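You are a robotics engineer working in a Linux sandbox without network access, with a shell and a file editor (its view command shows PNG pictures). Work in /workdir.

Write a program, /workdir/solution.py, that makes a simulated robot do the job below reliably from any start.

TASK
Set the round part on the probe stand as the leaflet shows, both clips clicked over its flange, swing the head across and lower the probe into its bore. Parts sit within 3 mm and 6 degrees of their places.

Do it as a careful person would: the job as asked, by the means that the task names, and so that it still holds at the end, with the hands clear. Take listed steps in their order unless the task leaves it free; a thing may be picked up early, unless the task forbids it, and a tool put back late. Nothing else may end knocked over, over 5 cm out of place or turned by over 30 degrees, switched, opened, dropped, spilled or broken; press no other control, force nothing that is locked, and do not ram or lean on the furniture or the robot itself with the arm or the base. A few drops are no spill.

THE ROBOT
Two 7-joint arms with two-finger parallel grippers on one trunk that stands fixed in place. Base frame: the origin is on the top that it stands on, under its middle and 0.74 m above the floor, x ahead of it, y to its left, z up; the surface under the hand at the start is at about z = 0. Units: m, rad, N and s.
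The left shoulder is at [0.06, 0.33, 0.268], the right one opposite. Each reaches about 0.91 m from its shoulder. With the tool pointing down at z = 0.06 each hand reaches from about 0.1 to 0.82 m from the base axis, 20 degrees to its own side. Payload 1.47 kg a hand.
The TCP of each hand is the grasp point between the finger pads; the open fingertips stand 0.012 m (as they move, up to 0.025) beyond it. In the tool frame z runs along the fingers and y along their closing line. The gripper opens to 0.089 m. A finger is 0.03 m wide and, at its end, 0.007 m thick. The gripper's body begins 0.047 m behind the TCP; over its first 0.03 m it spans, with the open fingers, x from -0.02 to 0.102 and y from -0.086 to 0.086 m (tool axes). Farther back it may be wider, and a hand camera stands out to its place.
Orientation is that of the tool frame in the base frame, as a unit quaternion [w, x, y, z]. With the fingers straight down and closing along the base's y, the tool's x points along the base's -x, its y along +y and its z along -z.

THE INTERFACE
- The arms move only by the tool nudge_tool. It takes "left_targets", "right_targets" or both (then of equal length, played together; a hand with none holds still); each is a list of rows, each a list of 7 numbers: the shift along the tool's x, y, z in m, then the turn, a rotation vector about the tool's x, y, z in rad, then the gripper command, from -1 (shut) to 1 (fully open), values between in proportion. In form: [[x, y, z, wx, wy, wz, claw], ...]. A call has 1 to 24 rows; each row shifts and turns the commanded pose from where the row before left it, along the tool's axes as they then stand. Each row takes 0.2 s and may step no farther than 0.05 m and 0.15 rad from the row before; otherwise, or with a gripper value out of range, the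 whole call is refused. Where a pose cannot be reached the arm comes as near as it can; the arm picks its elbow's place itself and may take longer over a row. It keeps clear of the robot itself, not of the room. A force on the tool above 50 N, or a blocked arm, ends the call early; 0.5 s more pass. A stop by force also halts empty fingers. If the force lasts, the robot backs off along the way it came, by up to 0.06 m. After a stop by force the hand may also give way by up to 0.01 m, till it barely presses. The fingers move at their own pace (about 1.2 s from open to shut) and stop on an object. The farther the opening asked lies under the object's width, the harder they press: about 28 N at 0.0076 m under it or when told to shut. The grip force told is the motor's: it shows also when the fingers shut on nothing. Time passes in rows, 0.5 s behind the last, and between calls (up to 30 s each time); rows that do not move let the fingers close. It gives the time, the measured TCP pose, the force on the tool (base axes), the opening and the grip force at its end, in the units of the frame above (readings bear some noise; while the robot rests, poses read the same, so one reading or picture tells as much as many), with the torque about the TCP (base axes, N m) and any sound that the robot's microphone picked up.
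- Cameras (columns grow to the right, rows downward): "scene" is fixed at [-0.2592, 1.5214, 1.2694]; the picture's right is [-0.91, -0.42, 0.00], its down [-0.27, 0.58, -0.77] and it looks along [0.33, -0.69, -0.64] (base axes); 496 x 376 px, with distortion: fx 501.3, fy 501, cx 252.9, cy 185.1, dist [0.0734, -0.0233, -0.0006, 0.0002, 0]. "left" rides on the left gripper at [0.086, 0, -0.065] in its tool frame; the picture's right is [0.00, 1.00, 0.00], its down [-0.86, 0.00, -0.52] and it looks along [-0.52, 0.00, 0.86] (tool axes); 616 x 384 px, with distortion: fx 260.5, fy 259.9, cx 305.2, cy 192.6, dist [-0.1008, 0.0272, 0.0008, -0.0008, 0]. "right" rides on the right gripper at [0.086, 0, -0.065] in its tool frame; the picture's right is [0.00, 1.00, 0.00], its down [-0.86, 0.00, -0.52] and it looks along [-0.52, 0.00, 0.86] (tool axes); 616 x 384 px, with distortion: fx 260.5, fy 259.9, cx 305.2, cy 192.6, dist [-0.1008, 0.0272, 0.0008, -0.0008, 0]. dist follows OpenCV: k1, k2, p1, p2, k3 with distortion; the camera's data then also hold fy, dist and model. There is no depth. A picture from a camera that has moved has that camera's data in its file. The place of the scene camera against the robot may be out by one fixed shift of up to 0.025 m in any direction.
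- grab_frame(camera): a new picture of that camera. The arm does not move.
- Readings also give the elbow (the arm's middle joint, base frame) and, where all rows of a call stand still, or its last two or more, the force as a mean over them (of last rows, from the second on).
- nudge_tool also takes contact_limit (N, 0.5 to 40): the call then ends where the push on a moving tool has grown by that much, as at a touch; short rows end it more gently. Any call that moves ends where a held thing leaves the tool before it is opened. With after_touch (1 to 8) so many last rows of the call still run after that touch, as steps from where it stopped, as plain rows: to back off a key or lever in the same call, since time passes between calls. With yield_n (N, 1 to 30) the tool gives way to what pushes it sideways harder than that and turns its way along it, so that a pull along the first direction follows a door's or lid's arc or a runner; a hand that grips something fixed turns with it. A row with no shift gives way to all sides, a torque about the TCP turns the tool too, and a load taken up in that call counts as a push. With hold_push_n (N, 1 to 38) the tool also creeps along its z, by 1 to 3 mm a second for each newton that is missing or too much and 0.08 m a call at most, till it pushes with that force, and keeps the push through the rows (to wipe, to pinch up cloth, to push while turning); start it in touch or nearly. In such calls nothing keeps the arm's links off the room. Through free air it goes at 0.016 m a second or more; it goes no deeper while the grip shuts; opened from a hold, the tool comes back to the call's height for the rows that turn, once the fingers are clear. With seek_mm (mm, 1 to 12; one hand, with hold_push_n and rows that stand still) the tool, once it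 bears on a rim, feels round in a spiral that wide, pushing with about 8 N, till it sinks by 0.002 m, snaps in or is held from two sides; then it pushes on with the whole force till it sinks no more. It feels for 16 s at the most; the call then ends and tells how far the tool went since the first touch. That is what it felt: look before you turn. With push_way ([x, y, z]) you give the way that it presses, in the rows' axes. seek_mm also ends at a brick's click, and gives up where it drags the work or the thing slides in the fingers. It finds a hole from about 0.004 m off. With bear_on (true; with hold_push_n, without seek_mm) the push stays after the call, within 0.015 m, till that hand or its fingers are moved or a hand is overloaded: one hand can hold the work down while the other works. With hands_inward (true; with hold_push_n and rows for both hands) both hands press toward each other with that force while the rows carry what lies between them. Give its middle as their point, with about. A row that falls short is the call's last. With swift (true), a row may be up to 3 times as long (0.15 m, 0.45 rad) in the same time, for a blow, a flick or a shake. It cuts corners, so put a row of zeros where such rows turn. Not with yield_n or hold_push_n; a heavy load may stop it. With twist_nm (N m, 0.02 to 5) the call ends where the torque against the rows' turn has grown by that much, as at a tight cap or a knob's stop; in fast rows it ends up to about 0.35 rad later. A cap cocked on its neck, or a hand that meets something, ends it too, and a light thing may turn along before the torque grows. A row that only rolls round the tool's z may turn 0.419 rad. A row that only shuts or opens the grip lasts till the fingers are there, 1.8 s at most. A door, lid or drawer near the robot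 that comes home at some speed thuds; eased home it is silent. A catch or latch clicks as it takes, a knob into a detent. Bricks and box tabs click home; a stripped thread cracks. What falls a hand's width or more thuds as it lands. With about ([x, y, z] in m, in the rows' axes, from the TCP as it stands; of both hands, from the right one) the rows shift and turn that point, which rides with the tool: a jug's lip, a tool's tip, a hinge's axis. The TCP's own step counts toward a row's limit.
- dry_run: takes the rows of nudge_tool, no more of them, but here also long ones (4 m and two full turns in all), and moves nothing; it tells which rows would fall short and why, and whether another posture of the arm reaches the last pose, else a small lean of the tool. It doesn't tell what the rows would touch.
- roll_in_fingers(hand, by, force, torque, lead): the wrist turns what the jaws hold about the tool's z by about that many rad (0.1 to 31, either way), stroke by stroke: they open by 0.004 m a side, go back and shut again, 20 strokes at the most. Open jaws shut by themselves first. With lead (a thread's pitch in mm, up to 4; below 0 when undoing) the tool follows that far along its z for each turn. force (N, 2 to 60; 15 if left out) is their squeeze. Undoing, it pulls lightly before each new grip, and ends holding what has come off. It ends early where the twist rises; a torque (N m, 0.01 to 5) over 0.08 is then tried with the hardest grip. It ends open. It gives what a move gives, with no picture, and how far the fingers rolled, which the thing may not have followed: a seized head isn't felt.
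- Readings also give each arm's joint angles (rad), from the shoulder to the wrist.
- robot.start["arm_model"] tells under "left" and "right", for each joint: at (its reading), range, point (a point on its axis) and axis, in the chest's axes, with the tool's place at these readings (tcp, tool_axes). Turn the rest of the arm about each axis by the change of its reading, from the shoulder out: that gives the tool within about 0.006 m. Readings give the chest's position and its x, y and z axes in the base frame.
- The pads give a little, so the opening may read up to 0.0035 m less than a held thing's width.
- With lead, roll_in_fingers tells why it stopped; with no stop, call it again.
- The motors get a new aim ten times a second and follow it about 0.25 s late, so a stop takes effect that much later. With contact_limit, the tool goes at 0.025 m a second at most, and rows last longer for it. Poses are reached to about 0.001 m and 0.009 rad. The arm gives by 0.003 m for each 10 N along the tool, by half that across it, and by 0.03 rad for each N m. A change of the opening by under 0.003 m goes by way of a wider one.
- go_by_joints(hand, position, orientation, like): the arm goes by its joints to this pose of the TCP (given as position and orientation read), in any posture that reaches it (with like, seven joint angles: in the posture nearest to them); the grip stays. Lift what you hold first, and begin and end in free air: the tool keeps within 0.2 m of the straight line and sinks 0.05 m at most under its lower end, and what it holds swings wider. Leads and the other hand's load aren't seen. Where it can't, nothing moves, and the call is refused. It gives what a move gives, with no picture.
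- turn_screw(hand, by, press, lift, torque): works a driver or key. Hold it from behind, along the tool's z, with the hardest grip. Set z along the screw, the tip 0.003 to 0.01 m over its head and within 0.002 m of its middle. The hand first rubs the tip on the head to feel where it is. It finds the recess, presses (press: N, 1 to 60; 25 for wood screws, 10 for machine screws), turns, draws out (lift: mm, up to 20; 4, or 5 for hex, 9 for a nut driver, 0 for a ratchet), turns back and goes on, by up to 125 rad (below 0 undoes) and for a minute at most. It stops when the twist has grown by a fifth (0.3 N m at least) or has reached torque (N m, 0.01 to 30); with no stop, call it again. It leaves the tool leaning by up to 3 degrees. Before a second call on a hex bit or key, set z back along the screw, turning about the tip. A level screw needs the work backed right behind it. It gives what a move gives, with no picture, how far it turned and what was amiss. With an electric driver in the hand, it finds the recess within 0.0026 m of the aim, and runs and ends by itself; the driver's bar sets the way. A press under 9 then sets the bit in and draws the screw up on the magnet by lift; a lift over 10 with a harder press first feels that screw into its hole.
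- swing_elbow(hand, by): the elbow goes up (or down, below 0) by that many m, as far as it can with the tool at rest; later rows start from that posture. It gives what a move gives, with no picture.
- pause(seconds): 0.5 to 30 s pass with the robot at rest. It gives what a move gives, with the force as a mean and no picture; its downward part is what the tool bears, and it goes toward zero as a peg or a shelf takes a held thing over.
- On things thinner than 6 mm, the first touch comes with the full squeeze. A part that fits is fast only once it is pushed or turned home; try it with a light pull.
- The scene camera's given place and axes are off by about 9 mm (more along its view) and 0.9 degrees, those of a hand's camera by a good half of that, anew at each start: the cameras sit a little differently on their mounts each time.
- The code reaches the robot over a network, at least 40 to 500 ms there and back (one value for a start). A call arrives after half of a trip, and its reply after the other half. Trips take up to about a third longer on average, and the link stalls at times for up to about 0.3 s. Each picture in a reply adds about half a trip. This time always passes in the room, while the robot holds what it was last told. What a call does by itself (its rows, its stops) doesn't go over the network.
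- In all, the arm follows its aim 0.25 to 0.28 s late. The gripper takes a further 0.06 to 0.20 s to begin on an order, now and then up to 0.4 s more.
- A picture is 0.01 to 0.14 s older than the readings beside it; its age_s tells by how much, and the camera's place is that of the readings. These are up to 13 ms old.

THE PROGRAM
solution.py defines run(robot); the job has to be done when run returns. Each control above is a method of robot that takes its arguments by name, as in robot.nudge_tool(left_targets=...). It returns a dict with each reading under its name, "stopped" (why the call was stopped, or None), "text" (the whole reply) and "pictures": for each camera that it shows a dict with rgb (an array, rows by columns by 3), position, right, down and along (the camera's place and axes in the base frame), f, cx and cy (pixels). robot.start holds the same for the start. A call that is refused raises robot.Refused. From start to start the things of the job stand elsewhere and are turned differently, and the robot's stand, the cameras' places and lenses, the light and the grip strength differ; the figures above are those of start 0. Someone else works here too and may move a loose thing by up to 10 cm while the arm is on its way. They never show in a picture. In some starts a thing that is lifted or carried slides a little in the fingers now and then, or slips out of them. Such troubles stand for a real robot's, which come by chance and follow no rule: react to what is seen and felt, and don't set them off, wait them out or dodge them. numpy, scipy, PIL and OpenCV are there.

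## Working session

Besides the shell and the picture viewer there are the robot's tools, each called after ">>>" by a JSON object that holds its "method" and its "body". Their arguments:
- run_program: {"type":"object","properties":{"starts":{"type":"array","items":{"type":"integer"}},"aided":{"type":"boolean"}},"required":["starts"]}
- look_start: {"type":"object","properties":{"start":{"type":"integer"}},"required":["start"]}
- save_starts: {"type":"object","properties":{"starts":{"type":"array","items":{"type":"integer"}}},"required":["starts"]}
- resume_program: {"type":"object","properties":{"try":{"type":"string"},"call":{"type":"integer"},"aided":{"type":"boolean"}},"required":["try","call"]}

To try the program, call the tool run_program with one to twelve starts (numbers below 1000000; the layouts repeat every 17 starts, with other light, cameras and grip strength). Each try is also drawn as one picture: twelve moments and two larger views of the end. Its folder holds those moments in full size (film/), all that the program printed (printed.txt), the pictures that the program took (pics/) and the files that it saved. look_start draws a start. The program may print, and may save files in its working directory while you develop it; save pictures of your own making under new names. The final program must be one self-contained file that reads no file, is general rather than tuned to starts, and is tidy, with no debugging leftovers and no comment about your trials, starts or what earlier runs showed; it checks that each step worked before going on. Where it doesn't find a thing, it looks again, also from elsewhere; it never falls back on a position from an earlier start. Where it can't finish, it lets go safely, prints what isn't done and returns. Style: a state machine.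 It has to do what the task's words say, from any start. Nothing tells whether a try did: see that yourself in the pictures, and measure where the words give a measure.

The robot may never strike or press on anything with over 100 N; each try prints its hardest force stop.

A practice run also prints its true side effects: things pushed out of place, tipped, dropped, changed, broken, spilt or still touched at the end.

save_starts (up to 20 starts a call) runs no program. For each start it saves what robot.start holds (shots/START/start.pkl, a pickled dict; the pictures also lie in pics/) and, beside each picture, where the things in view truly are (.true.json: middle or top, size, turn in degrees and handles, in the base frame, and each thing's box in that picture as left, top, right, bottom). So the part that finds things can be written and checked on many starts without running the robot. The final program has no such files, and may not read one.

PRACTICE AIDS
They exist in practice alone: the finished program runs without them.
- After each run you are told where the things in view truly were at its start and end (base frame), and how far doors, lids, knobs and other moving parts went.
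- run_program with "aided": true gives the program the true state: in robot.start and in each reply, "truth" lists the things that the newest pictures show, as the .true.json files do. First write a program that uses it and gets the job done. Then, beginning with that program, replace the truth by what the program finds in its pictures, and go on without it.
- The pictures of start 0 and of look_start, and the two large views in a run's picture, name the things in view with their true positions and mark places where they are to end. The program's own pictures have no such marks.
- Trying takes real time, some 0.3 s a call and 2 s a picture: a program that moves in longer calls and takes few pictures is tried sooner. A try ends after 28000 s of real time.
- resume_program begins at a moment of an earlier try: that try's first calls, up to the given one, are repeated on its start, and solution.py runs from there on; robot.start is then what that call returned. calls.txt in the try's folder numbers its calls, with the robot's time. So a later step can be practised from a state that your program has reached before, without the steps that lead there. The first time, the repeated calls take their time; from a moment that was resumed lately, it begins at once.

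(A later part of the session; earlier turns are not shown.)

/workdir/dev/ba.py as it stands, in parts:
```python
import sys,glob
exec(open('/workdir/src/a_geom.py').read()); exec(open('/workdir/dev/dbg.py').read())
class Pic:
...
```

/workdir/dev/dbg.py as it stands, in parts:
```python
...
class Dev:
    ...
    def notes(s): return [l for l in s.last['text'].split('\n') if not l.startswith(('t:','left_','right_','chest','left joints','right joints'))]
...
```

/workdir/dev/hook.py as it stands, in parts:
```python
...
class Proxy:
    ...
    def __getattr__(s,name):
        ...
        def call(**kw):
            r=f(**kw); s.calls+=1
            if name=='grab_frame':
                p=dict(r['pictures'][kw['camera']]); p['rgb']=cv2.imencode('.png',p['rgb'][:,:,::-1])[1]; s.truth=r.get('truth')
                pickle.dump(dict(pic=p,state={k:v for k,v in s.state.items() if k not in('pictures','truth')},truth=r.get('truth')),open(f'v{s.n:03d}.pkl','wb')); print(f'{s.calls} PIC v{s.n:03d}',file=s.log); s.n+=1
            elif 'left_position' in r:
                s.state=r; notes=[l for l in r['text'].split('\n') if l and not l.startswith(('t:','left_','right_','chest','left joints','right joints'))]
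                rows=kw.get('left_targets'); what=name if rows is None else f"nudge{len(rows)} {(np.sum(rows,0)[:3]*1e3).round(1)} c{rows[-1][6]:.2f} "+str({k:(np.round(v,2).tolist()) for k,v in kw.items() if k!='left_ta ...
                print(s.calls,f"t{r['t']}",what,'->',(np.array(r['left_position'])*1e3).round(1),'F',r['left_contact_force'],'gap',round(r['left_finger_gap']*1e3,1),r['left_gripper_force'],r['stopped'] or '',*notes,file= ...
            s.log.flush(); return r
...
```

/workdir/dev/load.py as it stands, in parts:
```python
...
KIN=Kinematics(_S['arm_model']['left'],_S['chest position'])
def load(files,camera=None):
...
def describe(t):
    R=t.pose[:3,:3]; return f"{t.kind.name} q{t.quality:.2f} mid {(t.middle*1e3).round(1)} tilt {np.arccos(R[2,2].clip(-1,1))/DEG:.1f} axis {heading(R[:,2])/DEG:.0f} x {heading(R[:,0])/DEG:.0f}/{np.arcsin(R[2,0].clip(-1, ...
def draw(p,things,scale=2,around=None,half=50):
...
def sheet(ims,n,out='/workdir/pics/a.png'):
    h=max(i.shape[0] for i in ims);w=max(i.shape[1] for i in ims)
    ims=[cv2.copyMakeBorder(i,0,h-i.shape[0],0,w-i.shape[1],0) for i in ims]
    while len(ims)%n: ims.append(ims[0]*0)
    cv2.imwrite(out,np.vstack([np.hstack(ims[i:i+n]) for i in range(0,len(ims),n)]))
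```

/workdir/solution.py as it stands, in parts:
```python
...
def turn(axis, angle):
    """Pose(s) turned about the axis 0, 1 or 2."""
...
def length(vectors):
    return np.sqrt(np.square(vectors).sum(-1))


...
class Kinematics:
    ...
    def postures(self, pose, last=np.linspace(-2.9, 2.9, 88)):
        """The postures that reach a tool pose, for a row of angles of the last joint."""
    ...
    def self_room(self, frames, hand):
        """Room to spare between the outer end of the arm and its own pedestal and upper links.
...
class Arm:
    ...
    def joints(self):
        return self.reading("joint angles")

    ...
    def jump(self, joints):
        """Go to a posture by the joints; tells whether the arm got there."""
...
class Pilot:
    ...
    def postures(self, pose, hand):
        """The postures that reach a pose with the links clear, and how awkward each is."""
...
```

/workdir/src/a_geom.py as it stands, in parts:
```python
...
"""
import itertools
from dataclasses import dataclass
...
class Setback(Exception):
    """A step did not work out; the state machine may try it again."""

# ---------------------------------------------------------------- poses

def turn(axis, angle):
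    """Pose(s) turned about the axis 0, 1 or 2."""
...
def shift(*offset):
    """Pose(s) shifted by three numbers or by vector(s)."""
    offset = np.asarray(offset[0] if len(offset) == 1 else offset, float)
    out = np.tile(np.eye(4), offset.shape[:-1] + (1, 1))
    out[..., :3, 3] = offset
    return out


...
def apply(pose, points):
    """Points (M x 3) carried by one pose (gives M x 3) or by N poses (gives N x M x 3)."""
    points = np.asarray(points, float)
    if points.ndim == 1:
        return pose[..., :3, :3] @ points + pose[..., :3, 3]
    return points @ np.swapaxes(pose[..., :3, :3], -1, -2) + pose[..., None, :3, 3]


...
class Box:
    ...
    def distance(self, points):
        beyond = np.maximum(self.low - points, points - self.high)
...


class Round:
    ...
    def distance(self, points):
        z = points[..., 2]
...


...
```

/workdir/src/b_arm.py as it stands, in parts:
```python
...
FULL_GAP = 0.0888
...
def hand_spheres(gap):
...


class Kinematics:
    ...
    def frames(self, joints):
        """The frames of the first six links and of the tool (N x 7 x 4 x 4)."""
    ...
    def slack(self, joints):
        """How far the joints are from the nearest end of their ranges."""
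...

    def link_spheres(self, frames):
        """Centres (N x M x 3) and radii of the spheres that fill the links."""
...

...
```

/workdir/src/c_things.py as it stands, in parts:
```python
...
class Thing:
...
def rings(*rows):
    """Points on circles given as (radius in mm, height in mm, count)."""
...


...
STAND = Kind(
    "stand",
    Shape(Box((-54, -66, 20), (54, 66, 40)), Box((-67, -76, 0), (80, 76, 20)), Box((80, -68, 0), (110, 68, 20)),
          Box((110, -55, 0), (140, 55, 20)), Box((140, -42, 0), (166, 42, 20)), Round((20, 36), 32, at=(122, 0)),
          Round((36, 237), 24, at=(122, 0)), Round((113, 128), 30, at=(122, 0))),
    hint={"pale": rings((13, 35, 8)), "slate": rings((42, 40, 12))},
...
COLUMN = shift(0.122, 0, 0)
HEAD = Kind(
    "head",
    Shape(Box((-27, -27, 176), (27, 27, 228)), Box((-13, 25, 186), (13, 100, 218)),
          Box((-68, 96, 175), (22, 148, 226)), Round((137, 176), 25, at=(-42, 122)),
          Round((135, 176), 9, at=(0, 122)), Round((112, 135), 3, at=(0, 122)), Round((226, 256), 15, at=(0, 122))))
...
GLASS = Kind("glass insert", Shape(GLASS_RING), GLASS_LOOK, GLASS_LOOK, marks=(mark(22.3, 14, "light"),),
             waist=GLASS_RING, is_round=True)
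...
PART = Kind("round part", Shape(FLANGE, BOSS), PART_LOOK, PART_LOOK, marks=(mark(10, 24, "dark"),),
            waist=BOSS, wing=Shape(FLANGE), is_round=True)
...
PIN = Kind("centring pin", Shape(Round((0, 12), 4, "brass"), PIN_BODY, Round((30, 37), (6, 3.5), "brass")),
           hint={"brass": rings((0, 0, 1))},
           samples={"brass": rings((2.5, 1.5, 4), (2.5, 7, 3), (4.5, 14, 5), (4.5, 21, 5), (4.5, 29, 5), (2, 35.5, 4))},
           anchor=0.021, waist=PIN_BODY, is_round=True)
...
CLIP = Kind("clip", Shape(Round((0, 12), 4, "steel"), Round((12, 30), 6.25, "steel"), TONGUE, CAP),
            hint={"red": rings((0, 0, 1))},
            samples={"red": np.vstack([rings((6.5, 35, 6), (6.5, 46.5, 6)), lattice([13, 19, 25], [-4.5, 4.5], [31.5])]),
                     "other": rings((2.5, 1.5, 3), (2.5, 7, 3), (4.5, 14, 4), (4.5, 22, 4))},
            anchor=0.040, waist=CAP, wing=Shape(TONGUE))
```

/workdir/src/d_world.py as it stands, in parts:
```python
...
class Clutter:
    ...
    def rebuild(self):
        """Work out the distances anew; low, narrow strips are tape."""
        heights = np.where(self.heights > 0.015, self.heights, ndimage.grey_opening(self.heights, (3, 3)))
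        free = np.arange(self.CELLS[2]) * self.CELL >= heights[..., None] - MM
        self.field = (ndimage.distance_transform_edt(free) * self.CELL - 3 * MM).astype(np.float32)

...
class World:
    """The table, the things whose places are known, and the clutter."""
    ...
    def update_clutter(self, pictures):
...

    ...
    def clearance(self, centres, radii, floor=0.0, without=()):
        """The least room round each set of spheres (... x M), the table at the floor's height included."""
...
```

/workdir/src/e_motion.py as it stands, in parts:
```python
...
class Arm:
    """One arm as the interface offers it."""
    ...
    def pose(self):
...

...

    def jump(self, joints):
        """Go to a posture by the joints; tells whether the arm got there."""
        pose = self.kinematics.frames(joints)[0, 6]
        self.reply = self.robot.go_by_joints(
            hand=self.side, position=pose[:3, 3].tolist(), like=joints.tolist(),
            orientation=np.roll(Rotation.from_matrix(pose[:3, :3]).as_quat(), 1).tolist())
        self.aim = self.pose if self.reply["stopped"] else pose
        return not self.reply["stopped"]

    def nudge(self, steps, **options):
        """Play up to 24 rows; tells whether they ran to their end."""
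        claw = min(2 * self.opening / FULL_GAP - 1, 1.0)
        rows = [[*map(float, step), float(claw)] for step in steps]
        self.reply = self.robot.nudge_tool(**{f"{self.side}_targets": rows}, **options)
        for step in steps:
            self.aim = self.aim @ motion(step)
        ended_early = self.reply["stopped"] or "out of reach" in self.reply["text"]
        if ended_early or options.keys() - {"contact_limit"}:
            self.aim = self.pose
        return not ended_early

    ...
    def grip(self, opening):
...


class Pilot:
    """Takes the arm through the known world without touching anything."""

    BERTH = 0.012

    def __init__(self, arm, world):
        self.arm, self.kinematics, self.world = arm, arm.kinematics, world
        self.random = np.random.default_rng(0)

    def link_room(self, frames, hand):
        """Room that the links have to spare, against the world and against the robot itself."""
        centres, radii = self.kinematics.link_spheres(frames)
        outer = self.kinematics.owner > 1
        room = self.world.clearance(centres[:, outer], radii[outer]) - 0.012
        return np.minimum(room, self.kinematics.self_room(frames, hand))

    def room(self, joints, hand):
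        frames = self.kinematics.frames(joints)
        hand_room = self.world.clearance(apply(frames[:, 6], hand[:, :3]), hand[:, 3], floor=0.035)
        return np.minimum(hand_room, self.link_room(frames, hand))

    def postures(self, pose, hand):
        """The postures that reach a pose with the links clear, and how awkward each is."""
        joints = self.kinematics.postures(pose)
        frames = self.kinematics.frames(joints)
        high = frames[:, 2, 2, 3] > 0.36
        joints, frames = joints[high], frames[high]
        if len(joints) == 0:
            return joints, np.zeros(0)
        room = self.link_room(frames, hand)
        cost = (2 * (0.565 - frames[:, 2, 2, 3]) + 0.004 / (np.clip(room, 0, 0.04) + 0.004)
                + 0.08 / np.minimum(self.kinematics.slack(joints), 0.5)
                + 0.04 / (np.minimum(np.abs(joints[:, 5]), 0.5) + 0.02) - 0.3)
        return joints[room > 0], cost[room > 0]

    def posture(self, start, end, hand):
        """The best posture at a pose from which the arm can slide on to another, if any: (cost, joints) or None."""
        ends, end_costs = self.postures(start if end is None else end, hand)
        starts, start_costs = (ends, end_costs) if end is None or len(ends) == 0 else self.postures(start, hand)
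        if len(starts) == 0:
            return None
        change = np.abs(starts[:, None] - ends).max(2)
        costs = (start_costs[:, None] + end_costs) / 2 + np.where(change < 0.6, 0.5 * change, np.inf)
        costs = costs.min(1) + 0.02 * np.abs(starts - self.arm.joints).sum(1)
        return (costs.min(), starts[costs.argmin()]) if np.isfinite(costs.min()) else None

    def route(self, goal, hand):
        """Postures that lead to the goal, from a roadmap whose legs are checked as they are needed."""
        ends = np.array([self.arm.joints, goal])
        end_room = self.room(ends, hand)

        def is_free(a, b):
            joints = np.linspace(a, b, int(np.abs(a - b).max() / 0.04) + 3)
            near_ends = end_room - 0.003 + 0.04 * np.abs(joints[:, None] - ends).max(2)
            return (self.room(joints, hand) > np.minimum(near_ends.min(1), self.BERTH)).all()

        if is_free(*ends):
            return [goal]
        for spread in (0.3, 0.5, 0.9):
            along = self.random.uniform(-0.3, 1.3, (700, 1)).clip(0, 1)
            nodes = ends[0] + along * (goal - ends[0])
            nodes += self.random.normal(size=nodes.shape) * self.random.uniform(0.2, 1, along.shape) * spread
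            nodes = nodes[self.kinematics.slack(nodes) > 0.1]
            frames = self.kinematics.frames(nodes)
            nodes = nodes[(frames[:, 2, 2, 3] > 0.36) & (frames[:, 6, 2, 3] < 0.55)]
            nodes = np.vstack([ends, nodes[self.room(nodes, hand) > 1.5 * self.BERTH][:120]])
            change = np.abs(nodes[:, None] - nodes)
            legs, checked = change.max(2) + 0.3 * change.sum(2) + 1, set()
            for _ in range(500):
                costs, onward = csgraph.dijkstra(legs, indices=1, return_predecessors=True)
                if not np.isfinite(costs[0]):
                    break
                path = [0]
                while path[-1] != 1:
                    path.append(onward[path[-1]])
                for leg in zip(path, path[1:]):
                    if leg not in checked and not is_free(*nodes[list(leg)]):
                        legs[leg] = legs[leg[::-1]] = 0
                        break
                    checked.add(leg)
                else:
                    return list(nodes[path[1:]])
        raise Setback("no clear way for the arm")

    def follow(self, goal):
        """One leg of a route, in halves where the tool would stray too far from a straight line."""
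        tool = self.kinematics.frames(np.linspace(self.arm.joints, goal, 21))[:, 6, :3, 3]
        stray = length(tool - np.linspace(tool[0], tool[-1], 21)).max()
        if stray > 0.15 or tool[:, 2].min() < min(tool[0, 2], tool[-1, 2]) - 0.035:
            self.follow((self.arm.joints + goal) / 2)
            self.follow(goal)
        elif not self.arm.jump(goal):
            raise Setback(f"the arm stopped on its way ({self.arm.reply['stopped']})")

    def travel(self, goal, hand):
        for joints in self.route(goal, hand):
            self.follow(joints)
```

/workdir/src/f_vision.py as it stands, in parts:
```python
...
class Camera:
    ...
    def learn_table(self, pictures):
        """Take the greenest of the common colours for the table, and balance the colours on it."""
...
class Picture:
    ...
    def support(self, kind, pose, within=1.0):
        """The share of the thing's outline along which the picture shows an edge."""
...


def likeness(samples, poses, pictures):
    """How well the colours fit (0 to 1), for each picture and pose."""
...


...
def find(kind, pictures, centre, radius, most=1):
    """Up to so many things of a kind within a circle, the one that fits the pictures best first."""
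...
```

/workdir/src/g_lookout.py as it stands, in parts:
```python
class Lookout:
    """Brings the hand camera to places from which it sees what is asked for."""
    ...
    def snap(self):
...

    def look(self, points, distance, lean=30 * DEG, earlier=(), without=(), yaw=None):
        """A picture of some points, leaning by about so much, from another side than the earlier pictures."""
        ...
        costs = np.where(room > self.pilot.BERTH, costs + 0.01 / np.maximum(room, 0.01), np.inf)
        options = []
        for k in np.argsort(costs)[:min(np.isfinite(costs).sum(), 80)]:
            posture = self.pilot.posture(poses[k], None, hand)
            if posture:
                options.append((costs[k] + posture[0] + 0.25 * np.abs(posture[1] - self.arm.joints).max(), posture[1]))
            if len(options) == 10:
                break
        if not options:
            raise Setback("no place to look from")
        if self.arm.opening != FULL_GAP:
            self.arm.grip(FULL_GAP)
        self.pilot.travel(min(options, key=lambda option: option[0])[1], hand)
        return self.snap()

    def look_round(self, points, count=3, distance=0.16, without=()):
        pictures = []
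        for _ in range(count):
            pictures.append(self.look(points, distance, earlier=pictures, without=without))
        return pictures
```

View /workdir/runs/012_start8/film.png

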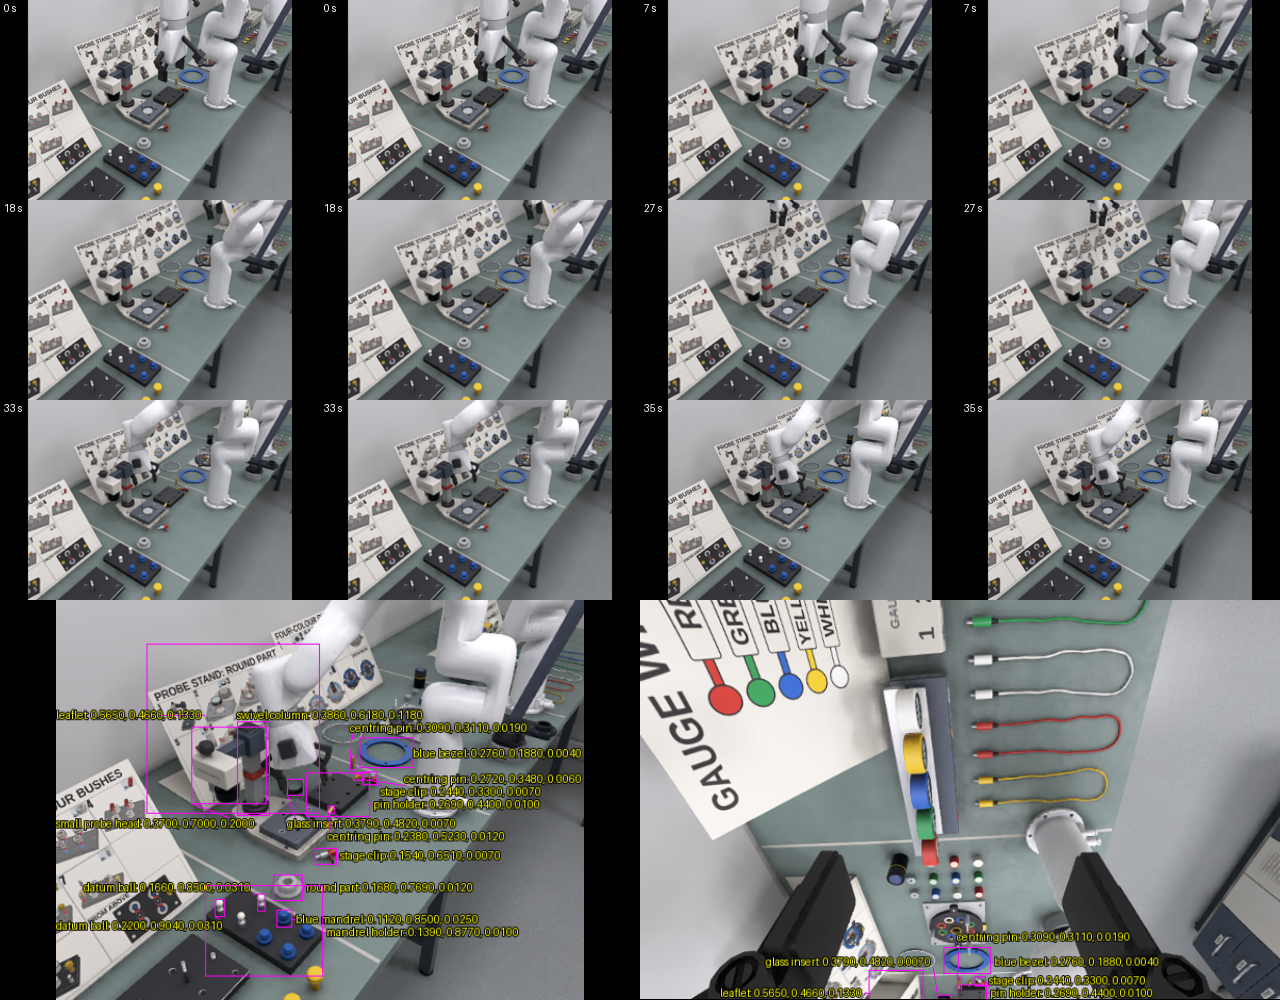

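```bash
cd /workdir && tail -1 runs/012_start8/log.txt | cut -c150-900; cat > t.py <<'E'
from dev.load import *
P=load(sorted(glob.glob('runs/012_start8/v*.pkl'))); cam=P[0].camera; cam.learn_table(P)
class R: start={**_S,**P[-1].state} if 0 else {**pickle.load(open('/workdir/shots/8/start.pkl','rb')),**P[-1].state}
arm=Arm(R,'left'); w=World(KIN.base); p=Pilot(arm,w); L=Lookout(R,p)
st=find(STAND,P,np.array([.25,.4,0]),0.5)[0]; head=Thing(HEAD,st.pose@COLUMN); w.things+=[st,head]; w.update_clutter(P)
path=[]
def trav(goal,hand): path.extend(p.route(goal,hand))
p.travel=trav; L.snap=lambda:None
L.look(apply(st.pose,rings((45,42,6))),0.19)
hand=hand_spheres(FULL_GAP); q0=arm.joints
for q in path:
    Q=np.linspace(q0,q,21); F=KIN.frames(Q); print(q,F[-1,6,:3,3],p.room(Q,hand).min()); q0=q
print(F[:,6,:3,3]*1e3, p.room(Q,hand)*1e3)
true=Thing(STAND,shift(.2643,.618,0)); th=Thing(HEAD,true.pose@COLUMN)
c=apply(F[:,6],hand[:,:3]); print(np.array([(np.minimum(true.distance(x),th.distance(x))-hand[:,3]).min() for x in c])*1e3)
print(np.array([(np.minimum(true.distance(x),th.distance(x))-hand[:,3]).argmin() for x in c]))
cv2.imwrite('pics/a.png',cv2.resize(cv2.applyColorMap((w.clutter.heights/.276*255).astype(np.uint8),cv2.COLORMAP_JET),None,fx=4,fy=4,interpolation=0))
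E
sed -i 's/^_S=/S0=_S=/' dev/load.py; sed -i 's/{\*\*_S,\*\*P\[-1\].state} if 0 else //' t.py; python t.py
```

```text
 readings are from after the stop); the commanded pose is now the measured one stops so far: 1, the hardest at 52 N stopped (left hand): the force on the tool passed its limit at 52 N (the readings are from after the stop); the commanded pose is now the measured one
[ 1.881  0.933 -2.676  2.278  0.066  0.867 -1.671] [0.355 0.577 0.509] 0.014115530610084533
[ 1.598  0.396 -2.467  2.587  0.116  0.854 -1.767] [0.267 0.614 0.156] 0.020972782656782638
[[354.737 577.234 509.281]
 [354.405 586.811 490.679]
 [353.441 595.634 471.94 ]
 [351.875 603.681 453.103]
 [349.741 610.933 434.21 ]
 [347.071 617.375 415.303]
 [343.9   622.992 396.42 ]
 [340.263 627.774 377.602]
 [336.195 631.713 358.889]
 [331.733 634.803 340.318]
 [326.912 637.043 321.928]
 [321.769 638.433 303.756]
 [316.34  638.975 285.838]
 [310.66  638.676 268.208]
 [304.766 637.544 250.903]
 [298.693 635.589 233.953]
 [292.474 632.825 217.392]
 [286.144 629.268 201.25 ]
 [279.735 624.935 185.555]
 [273.28  619.846 170.338]
 [266.807 614.024 155.622]] [33.    33.    33.    33.    33.    33.    33.    33.    33.    33.    33.    33.    33.    33.    32.471 25.75  25.144 24.389 20.973 21.89  26.703]
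[44.    44.    44.    44.    44.    44.    44.    44.    44.    44.    44.    44.    44.    42.752 28.07  20.134 20.274 19.665 20.519 19.58  22.488]
[13 13 13 13 13 13 13 13 13 13 13 13 13 37 37 37 39 31 32 33 33]
```

View /workdir/pics/a.png

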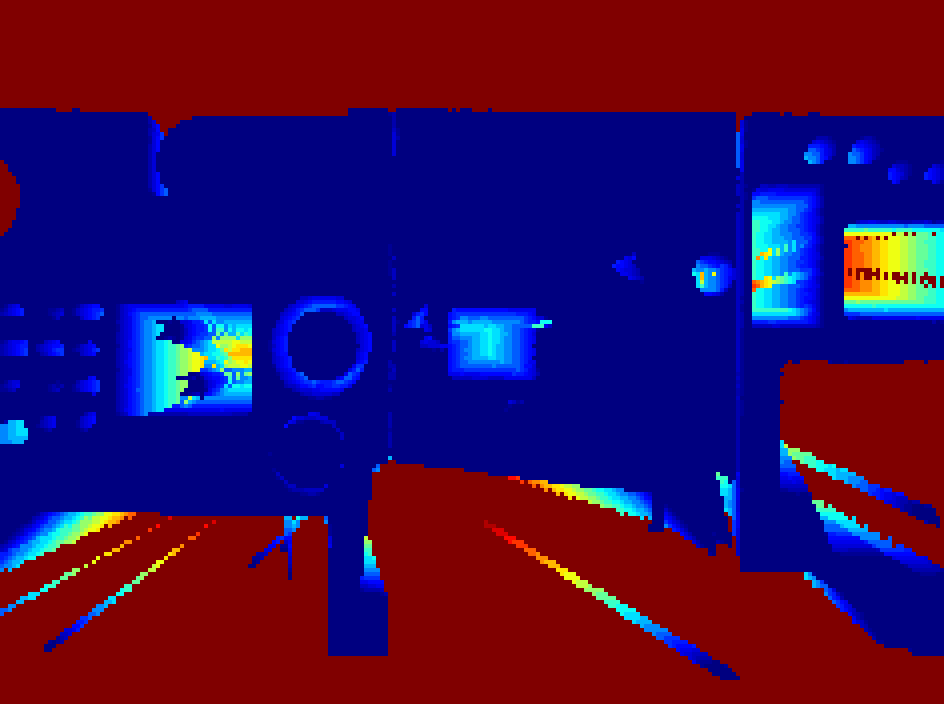

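```bash
cd /workdir && cat > dev/x.py <<'E'

def run(robot):
    a=Arm(robot,'left'); print(a.joints,a.pose[:3,3]); print(robot.start['text'][-400:])
E
cat src/*.py dev/hook.py dev/x.py > solution.py
```

```text
(no output)
```

>>> {"method": "resume_program", "body": {"try": "012_start8", "call": 13}}

```text
start 8: the program ran to its end; ended at 31 s after 0 calls; force stops 0; side effects: none; picture: runs/013_start8/film.png
truly, at the start (base frame, m): glass insert middle [0.379, 0.482, 0.007], turned 31.0 degrees; round part middle [0.168, 0.769, 0.012], turned -67.0 degrees; centring pin middle [0.238, 0.523, 0.012], turned -69.0 degrees; centring pin middle [0.309, 0.311, 0.019], turned 180.0 degrees; centring pin middle [0.272, 0.348, 0.006], turned 166.0 degrees; stage clip middle [0.244, 0.33, 0.007], turned -178.0 degrees; stage clip middle [0.154, 0.651, 0.007], turned -67.0 degrees; leaflet middle [0.623, -0.015, 0.133], turned -90.0 degrees; clear window ring middle [0.436, 0.171, 0.004], turned 90.0 degrees; lamp housing middle [0.292, -0.015, 0.037], turned -90.0 degrees; small probe head middle [0.37, 0.7, 0.2], slid to 0.0 (shut 0.0, open 0.05); blue mandrel middle [0.058, 0.85, 0.025], turned 90.0 degrees; blue mandrel middle [0.112, 0.85, 0.025], turned 90.0 degrees; blue bezel middle [0.276, 0.188, 0.004], turned -90.0 degrees; datum ball middle [0.166, 0.85, 0.031], turned 90.0 degrees; blue mandrel middle [0.058, 0.904, 0.025], turned 90.0 degrees
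truly, at the end (base frame, m): glass insert middle [0.379, 0.482, 0.007], turned 31.0 degrees; round part middle [0.168, 0.769, 0.012], turned -67.0 degrees; centring pin middle [0.238, 0.523, 0.012], turned -69.0 degrees; centring pin middle [0.309, 0.311, 0.019], turned 180.0 degrees; centring pin middle [0.272, 0.348, 0.006], turned 166.0 degrees; stage clip middle [0.244, 0.33, 0.007], turned -178.0 degrees; stage clip middle [0.154, 0.651, 0.007], turned -67.0 degrees; small probe head middle [0.37, 0.7, 0.2], slid to 0.0 (shut 0.0, open 0.05); swivel column middle [0.386, 0.618, 0.118], turned to 0.0 degrees (shut 0.0, open 90.0)
truly, parts that move: small probe head slides from 0 (shut) to 50 (open) mm: 0 at the start, 0 to 0 on the way, 0 at the end; swivel column turns from 0 (shut) to 90 (open) degrees: 0 at the start, 0 to 0 on the way, 0 at the end
[ 0.271 -0.831 -0.307  2.189 -1.077  1.415 -0.85 ] [0.354 0.577 0.509]
2, 0.3997]
right_orientation: [0.0, -0.681, 0.733, -0.001]
right_contact_force: [0.5, -0.2, -0.2]
right_torque: [-0.02, -0.06, 0.0]
right_finger_gap: 0.0889
right_gripper_force: 0.0
right_joint angles: [-0.789, -0.419, -0.15, 1.95, -0.061, 1.604, 0.717]
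right_elbow: [0.0034, -0.2818, 0.5554]
chest position: [0.0, 0.0001, 0.268]
chest axes: [[1.0, 0.0001, 0.0], [-0.0001, 1.0, 0.0], [0.0, 0.0, 1.0]]
```

```bash
cd /workdir && cat > dev/x.py <<'E'

def run(robot):
    a=Arm(robot,'left'); k=a.kinematics; print('at',a.joints,k.low,k.high)
    w=World(k.base); p=Pilot(a,w); hand=hand_spheres(FULL_GAP); rng=np.random.default_rng(1)
    q=np.array([1.881,0.933,-2.676,2.278,0.066,0.867,-1.671]); a.jump(q); print('got',a.joints); a.jump(q); print('again',a.joints)
    n=0; bad=0
    while n<45:
        T=shift(rng.uniform([0.1,0.05,0.34],[0.5,0.8,0.5]))@turn(2,rng.uniform(-np.pi,np.pi))@turn(1,np.pi+rng.uniform(-.9,.9))
        Q,c=p.postures(T,hand)
        if not len(Q): continue
        q=Q[rng.integers(len(Q))]
        q0=a.joints; path=np.linspace(q0,q,41); tool=k.frames(path)[:,6,:3,3]
        stray=length(tool-np.linspace(tool[0],tool[-1],41)).max(); sink=min(tool[0,2],tool[-1,2])-tool[:,2].min()
        if p.room(path,hand).min()<0.005 or stray>0.15 or sink>0.035: continue
        n+=1
        try: a.jump(q)
        except robot.Refused as e: print('refused',q,str(e)[:150]); continue
        F=k.frames(np.array([q,a.joints])); dev=length(F[0,2,:3,3]-F[1,2,:3,3])
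        if np.abs(a.joints-q).max()>0.12: bad+=1; print(q0.round(1),q.round(1),a.joints.round(1),round(dev,3),round(stray,2),round(sink,3),round(k.self_room(k.frames(path),hand).min(),3))
    print(bad,n)
E
cat src/*.py dev/hook.py dev/x.py > solution.py
```

```text
(no output)
```

>>> {"method": "resume_program", "body": {"try": "012_start8", "call": 12}}

```text
start 8: the program ran to its end; ended at 200 s after 47 calls; force stops 0; side effects: none; picture: runs/014_start8/film.png
truly, at the start (base frame, m): glass insert middle [0.379, 0.482, 0.007], turned 31.0 degrees; round part middle [0.168, 0.769, 0.012], turned -67.0 degrees; centring pin middle [0.238, 0.523, 0.012], turned -69.0 degrees; centring pin middle [0.309, 0.311, 0.019], turned 180.0 degrees; centring pin middle [0.272, 0.348, 0.006], turned 166.0 degrees; stage clip middle [0.244, 0.33, 0.007], turned -178.0 degrees; stage clip middle [0.154, 0.651, 0.007], turned -67.0 degrees; leaflet middle [0.623, -0.015, 0.133], turned -90.0 degrees; clear window ring middle [0.436, 0.171, 0.004], turned 90.0 degrees; lamp housing middle [0.292, -0.015, 0.037], turned -90.0 degrees; small probe head middle [0.37, 0.7, 0.2], slid to 0.0 (shut 0.0, open 0.05); blue mandrel middle [0.058, 0.85, 0.025], turned 90.0 degrees; blue mandrel middle [0.112, 0.85, 0.025], turned 90.0 degrees; blue bezel middle [0.276, 0.188, 0.004], turned -90.0 degrees; datum ball middle [0.166, 0.85, 0.031], turned 90.0 degrees; blue mandrel middle [0.058, 0.904, 0.025], turned 90.0 degrees
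truly, at the end (base frame, m): glass insert middle [0.379, 0.482, 0.007], turned 31.0 degrees; round part middle [0.168, 0.769, 0.012], turned -67.0 degrees; centring pin middle [0.238, 0.523, 0.012], turned -69.0 degrees; centring pin middle [0.309, 0.311, 0.019], turned 180.0 degrees; centring pin middle [0.272, 0.348, 0.006], turned 166.0 degrees; stage clip middle [0.244, 0.33, 0.007], turned -178.0 degrees; stage clip middle [0.154, 0.651, 0.007], turned -67.0 degrees
truly, parts that move: small probe head slides from 0 (shut) to 50 (open) mm: 0 at the start, 0 to 0 on the way, 0 at the end; swivel column turns from 0 (shut) to 90 (open) degrees: 0 at the start, 0 to 0 on the way, 0 at the end
at [ 1.979  0.264 -2.098  1.902 -0.058  1.374 -2.128] [-3.054 -2.025 -3.054 -0.052 -3.054 -1.658 -3.054] [3.054 2.059 3.054 3.159 3.054 3.107 3.054]
got [ 0.269 -0.824 -0.305  2.185 -1.073  1.415 -0.846]
again [ 1.868  0.939 -2.67   2.278  0.084  0.867 -1.684]
[ 0.1 -0.7 -0.1  2.2 -0.2  1.2  0.2] [ 1.5 -1.  -0.5  1.9 -0.5  2.1  2.8] [ 1.3 -0.9 -0.5  1.9 -0.4  2.   2.7] 0.052 0.05 0.0 0.068
[-2.1 -0.6  1.   1.5  0.6  1.9 -0.7] [-2.1 -1.1  0.8  1.9  0.8  1.5 -0. ] [-1.8 -0.8  0.8  1.9  0.5  1.3  0.2] 0.109 0.02 0.003 0.113
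[ 2.5 -0.9 -0.7  1.9 -0.4  2.3  0.5] [ 2.5 -1.1 -0.8  1.4 -0.9  2.1  2.4] [ 2.2 -0.8 -1.   1.5 -0.6  1.9  2.2] 0.081 0.03 0.0 0.069
[ 1.5  1.2 -2.3  1.8  0.3  2.3 -1.3] [ 2.8 -0.7 -2.2  0.6 -0.   2.4 -2. ] [ 2.7 -0.7 -2.   0.6 -0.1  2.4 -1.9] 0.006 0.13 0.0 0.05
[ 0.8 -0.8 -0.6  2.3 -0.3  1.3  2.8] [ 2.3 -0.5 -0.6  1.7 -0.9  2.3 -1. ] [ 2.2 -0.5 -0.6  1.7 -0.8  2.3 -1. ] 0.017 0.04 0.0 0.074
[-1.  -0.8  0.4  2.   0.3  2.   1.3] [ 1.2 -1.3 -0.5  2.1 -0.2  2.1  1.9] [ 0.8 -1.1 -0.5  2.1 -0.   2.1  1.5] 0.112 0.08 0.0 0.092
[-1.5 -0.5  0.5  1.7  0.1  2.1 -0.3] [ 2.5 -1.3 -0.6  1.8 -0.7  2.5  1. ] [ 2.2 -1.1 -0.7  1.8 -0.6  2.3  0.7] 0.087 0.14 0.0 0.051
[-0.2 -1.1 -0.6  2.3  0.2  1.6 -1.4] [-0.6  1.3 -2.3  1.6  1.9  2.6  1.2] [-0.6  1.2 -2.2  1.6  1.7  2.5  1.1] 0.026 0.09 0.027 0.015
[-0.6  1.2 -2.2  1.6  1.7  2.5  1.1] [-0.5  1.  -2.4  0.6  2.2  2.5 -1.4] [-0.5  0.9 -2.2  0.5  2.   2.4 -1.4] 0.011 0.05 0.0 0.031
refused [-0.873 -1.099  0.068  2.016  0.552  2.202  1.767] it found no way there; nothing moved
9 45
```

```bash
cd /workdir && python - <<'E'
s=open('/workdir/src/e_motion.py').read()
i=s.index('class Pilot:')
s=s[:i]+'''class Pilot:
    """Takes the arm through the known world without touching anything."""

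    BERTH = 0.014

    def __init__(self, arm, world):
        self.arm, self.kinematics, self.world = arm, arm.kinematics, world
        self.random = np.random.default_rng(0)

    def link_room(self, frames, hand):
        """Room that the links have to spare, against the world and against the robot itself."""
        centres, radii = self.kinematics.link_spheres(frames)
        outer = self.kinematics.owner > 1
        room = self.world.clearance(centres[:, outer], radii[outer]) - 0.012
        return np.minimum(room, self.kinematics.self_room(frames, hand))

    def room(self, joints, hand):
        frames = self.kinematics.frames(joints)
        hand_room = self.world.clearance(apply(frames[:, 6], hand[:, :3]), hand[:, 3], floor=0.035)
        return np.minimum(hand_room, self.link_room(frames, hand))

    def is_natural(self, joints):
        """Postures with the elbow up and not far back: only these does the controller take as they are given."""
        return ((np.abs(joints[:, 2]) < 1.7) & (joints[:, 1] > -0.9) & (joints[:, 1] < 1.2)
                & (self.kinematics.slack(joints) > 0.04))

    def postures(self, pose, hand):
        """The postures that reach a pose with the links clear, and how awkward each is."""
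        joints = self.kinematics.postures(pose)
        joints = joints[self.is_natural(joints)]
        if len(joints) == 0:
            return joints, np.zeros(0)
        frames = self.kinematics.frames(joints)
        room = self.link_room(frames, hand)
        cost = (2 * (0.565 - frames[:, 2, 2, 3]) + 0.004 / (np.clip(room, 0, 0.04) + 0.004)
                + 0.08 / np.minimum(self.kinematics.slack(joints), 0.5) + 0.1 * joints[:, 2] ** 2
                + 0.04 / (np.minimum(np.abs(joints[:, 5]), 0.5) + 0.02) - 0.3)
        return joints[room > 0], cost[room > 0]

    def posture(self, start, end, hand):
        """The best posture at a pose from which the arm can slide on to another, if any: (cost, joints) or None."""
        ends, end_costs = self.postures(start if end is None else end, hand)
        starts, start_costs = (ends, end_costs) if end is None or len(ends) == 0 else self.postures(start, hand)
        if len(starts) == 0:
            return None
        change = np.abs(starts[:, None] - ends).max(2)
        costs = (start_costs[:, None] + end_costs) / 2 + np.where(change < 0.6, 0.5 * change, np.inf)
        costs = costs.min(1) + 0.02 * np.abs(starts - self.arm.joints).sum(1)
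        return (costs.min(), starts[costs.argmin()]) if np.isfinite(costs.min()) else None

    def is_free(self, start, end, hand, ends):
        """Whether a leg keeps its berth; near the two ends of the whole route it need have no more than they."""
        joints = np.linspace(start, end, int(np.abs(start - end).max() / 0.04) + 3)
        near_ends = self.room(ends, hand) - 0.003 + 0.04 * np.abs(joints[:, None] - ends).max(2)
        return (self.room(joints, hand) > np.minimum(near_ends.min(1), self.BERTH)).all()

    def ways_out(self, joints):
        """Postures like this one with the tool drawn back, upward or both."""
        pose, found = self.kinematics.frames(joints)[0, 6], [joints]
        for back, up in ((0.05, 0), (0.1, 0), (0, 0.06), (0.06, 0.06), (0, 0.15), (0.1, 0.12), (0, 0.28), (0.1, 0.22)):
            options = self.kinematics.postures(shift(0, 0, up) @ pose @ shift(0, 0, -back))
            if len(options) and pose[2, 3] + up < 0.45:
                found.append(options[np.square(options - joints).sum(1).argmin()])
        return np.array(found)

    def route(self, goal, hand):
        """Postures that lead to the goal, from a roadmap whose legs are checked as they are needed."""
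        ends = np.array([self.arm.joints, goal])
        if self.is_free(*ends, hand, ends):
            return [goal]
        first, last = self.ways_out(ends[0]), self.ways_out(goal)
        for spread in (0.2, 0.4, 0.8):
            along = self.random.uniform(-0.4, 1.4, (600, 1)).clip(0, 1)
            nodes = self.random.choice(first, 600) * (1 - along) + self.random.choice(last, 600) * along
            nodes += self.random.normal(size=nodes.shape) * self.random.uniform(0.1, 1, along.shape) * spread
            nodes = np.vstack([first[1:], last[1:], nodes])
            nodes = nodes[self.is_natural(nodes) & (self.kinematics.frames(nodes)[:, 6, 2, 3] < 0.55)]
            nodes = np.vstack([ends, nodes[self.room(nodes, hand) > 1.3 * self.BERTH][:90]])
            change = np.abs(nodes[:, None] - nodes)
            legs, checked = change.max(2) + 0.3 * change.sum(2) + 0.2 * change.max(2) ** 2 + 1, set()
            for _ in range(500):
                costs, onward = csgraph.dijkstra(legs, indices=1, return_predecessors=True)
                if not np.isfinite(costs[0]):
                    break
                path = [0]
                while path[-1] != 1:
                    path.append(onward[path[-1]])
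                for leg in zip(path, path[1:]):
                    if leg not in checked and not self.is_free(*nodes[list(leg)], hand, ends):
                        legs[leg] = legs[leg[::-1]] = 0
                        break
                    checked.add(leg)
                else:
                    return list(nodes[path[1:]])
        raise NoWay("no clear way for the arm")

    def travel(self, goal, hand):
        """Go to a posture leg by leg, each checked again from where the arm truly is."""
        ends, stops = np.array([self.arm.joints, goal]), self.route(goal, hand)
        for _ in range(16):
            tool = self.kinematics.frames(np.linspace(self.arm.joints, stops[0], 21))[:, 6, :3, 3]
            strays = length(tool - np.linspace(tool[0], tool[-1], 21)).max() > 0.14
            if strays or tool[:, 2].min() < min(tool[0, 2], tool[-1, 2]) - 0.03:
                stops.insert(0, (self.arm.joints + stops[0]) / 2)
                continue
            self.arm.jump(stops.pop(0))
            if not stops:
                return
            if not self.is_free(self.arm.joints, stops[0], hand, ends):
                ends[0], stops = self.arm.joints, self.route(goal, hand)
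        raise NoWay("the arm does not keep to its route")
'''
old=s[s.index('    def jump(self'):s.index('    def nudge(')]
s=s.replace(old,'''    def jump(self, joints):
        """Go to a posture by the joints."""
        pose = self.kinematics.frames(joints)[0, 6]
        try:
            self.reply = self.robot.go_by_joints(
                hand=self.side, position=pose[:3, 3].tolist(), like=joints.tolist(),
                orientation=np.roll(Rotation.from_matrix(pose[:3, :3]).as_quat(), 1).tolist())
        except self.robot.Refused as refusal:
            raise NoWay(f"the arm refuses a move ({refusal})") from refusal
        self.aim = pose
        if self.reply["stopped"]:
            self.aim = self.pose
            raise Setback(f"the arm stopped on its way ({self.reply['stopped']})")

''')
open('/workdir/src/e_motion.py','w').write(s)
s=open('/workdir/src/a_geom.py').read()
s=s.replace('''

# ---------------------------------------------------------------- poses''','''

class NoWay(Setback):
    """The arm cannot get to a pose; another one may do."""


# ---------------------------------------------------------------- poses''')
open('/workdir/src/a_geom.py','w').write(s)
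s=open('/workdir/src/g_lookout.py').read()
old=s[s.index('        if not options:'):s.index('    def look_round')]
s=s.replace(old,'''        if self.arm.opening != FULL_GAP:
            self.arm.grip(FULL_GAP)
        for _, joints in sorted(options, key=lambda option: option[0])[:4]:
            with contextlib.suppress(NoWay):
                self.pilot.travel(joints, hand)
                return self.snap()
        raise NoWay("no place to look from")

''')
open('/workdir/src/g_lookout.py','w').write(s)
s=open('/workdir/src/d_world.py').read()
s=s.replace('''        """Work out the distances anew; low, narrow strips are tape."""
        heights = np.where(self.heights > 0.015, self.heights, ndimage.grey_opening(self.heights, (3, 3)))
''','''        """Work out the distances anew.  Low, narrow strips are tape; narrow slits come from green in drawings."""
        heights = np.where(self.heights > 0.015, self.heights, ndimage.grey_opening(self.heights, (3, 3)))
        heights = ndimage.grey_closing(heights, (5, 5))
''')
open('/workdir/src/d_world.py','w').write(s)
s=open('/workdir/dev/hook.py').read()
s=s.replace("""                rows=kw.get""","""                if name=='go_by_joints' and kw['hand']=='left':
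                    dq=np.abs(np.array(kw['like'])-r['left_joint angles']).max(); notes.append(np.round(r['left_joint angles'],1))
                    if dq>0.2: notes+=['POSTURE',np.round(kw['like'],1)]
                rows=kw.get""")
open('/workdir/dev/hook.py','w').write(s)
E
sed -i 's/^import itertools/import contextlib\nimport itertools/' src/a_geom.py
cat >> dev/load.py <<'E'
def loadrun(run):
    P=load(sorted(glob.glob(f'/workdir/runs/{run}/v*.pkl'))); cam=P[0].camera; cam.learn_table(P[:4])
    cam.correction,sp=pickle.load(open(f'/workdir/runs/{run}/calib.pkl','rb')); return P,Thing(STAND,sp)
E
cat > t.py <<'E'
from dev.load import *
ims=[]
P,st=loadrun('012_start4')
for i,k,c in((10,GLASS,(.092,.66,0)),(13,PART,(.118,.519,0)),(16,PIN,(.343,.246,0)),(25,CLIP,(.166,.419,0))):
    V=P[i:i+3]; F=find(k,V,np.array(c),0.03,1); print([describe(f) for f in F])
    t=F[0] if F else Thing(k,shift(c)); print(likeness(k.samples,t.pose[None],V).T,[round(v.support(k,t.pose),2) for v in V])
    ims+=[draw(v,[t],3,t.middle,66) for v in V]
P,st=loadrun('012_start13')
for i,k,c in((16,PIN,(.205,.207,0)),(25,CLIP,(.24,.615,0))):
    V=P[i:i+3]; F=find(k,V,np.array(c),0.03,1); t=F[0]; print(likeness(k.samples,t.pose[None],V).T,[round(v.support(k,t.pose),2) for v in V])
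    ims+=[draw(v,[t],5,t.middle,40)[:396,:396] for v in V]
sheet(ims[:12][0:3]+ims[3:6]+ims[6:9]+ims[9:12]+ims[12:],6)
E
python t.py; python dev/mos.py pics/a.png 1 0.8 0 pics/a.png
```

```text
['glass insert q0.77 mid [ 92.1 659.2   6. ] tilt 1.7 axis -110 x 19/1']
[[0.918 0.936 0.987]] [np.float64(0.61), np.float64(0.95), np.float64(0.85)]
[]
[[0.664 0.667 0.667]] [np.float64(0.33), np.float64(0.25), np.float64(0.43)]
['centring pin q0.76 mid [343.8 245.4  18.3] tilt 1.4 axis 86 x 82/-1']
[[0.909 0.981 0.995]] [np.float64(0.71), np.float64(0.74), np.float64(0.9)]
['clip q0.60 mid [165.8 418.2   6.1] tilt 86.6 axis 60 x -30/-2']
[[1.    0.968 0.93 ]] [np.float64(0.74), np.float64(0.54), np.float64(0.58)]
[[0.964 0.99  0.899]] [np.float64(0.79), np.float64(0.89), np.float64(0.84)]
[[0.969 0.863 0.895]] [np.float64(0.5), np.float64(0.54), np.float64(0.54)]
```

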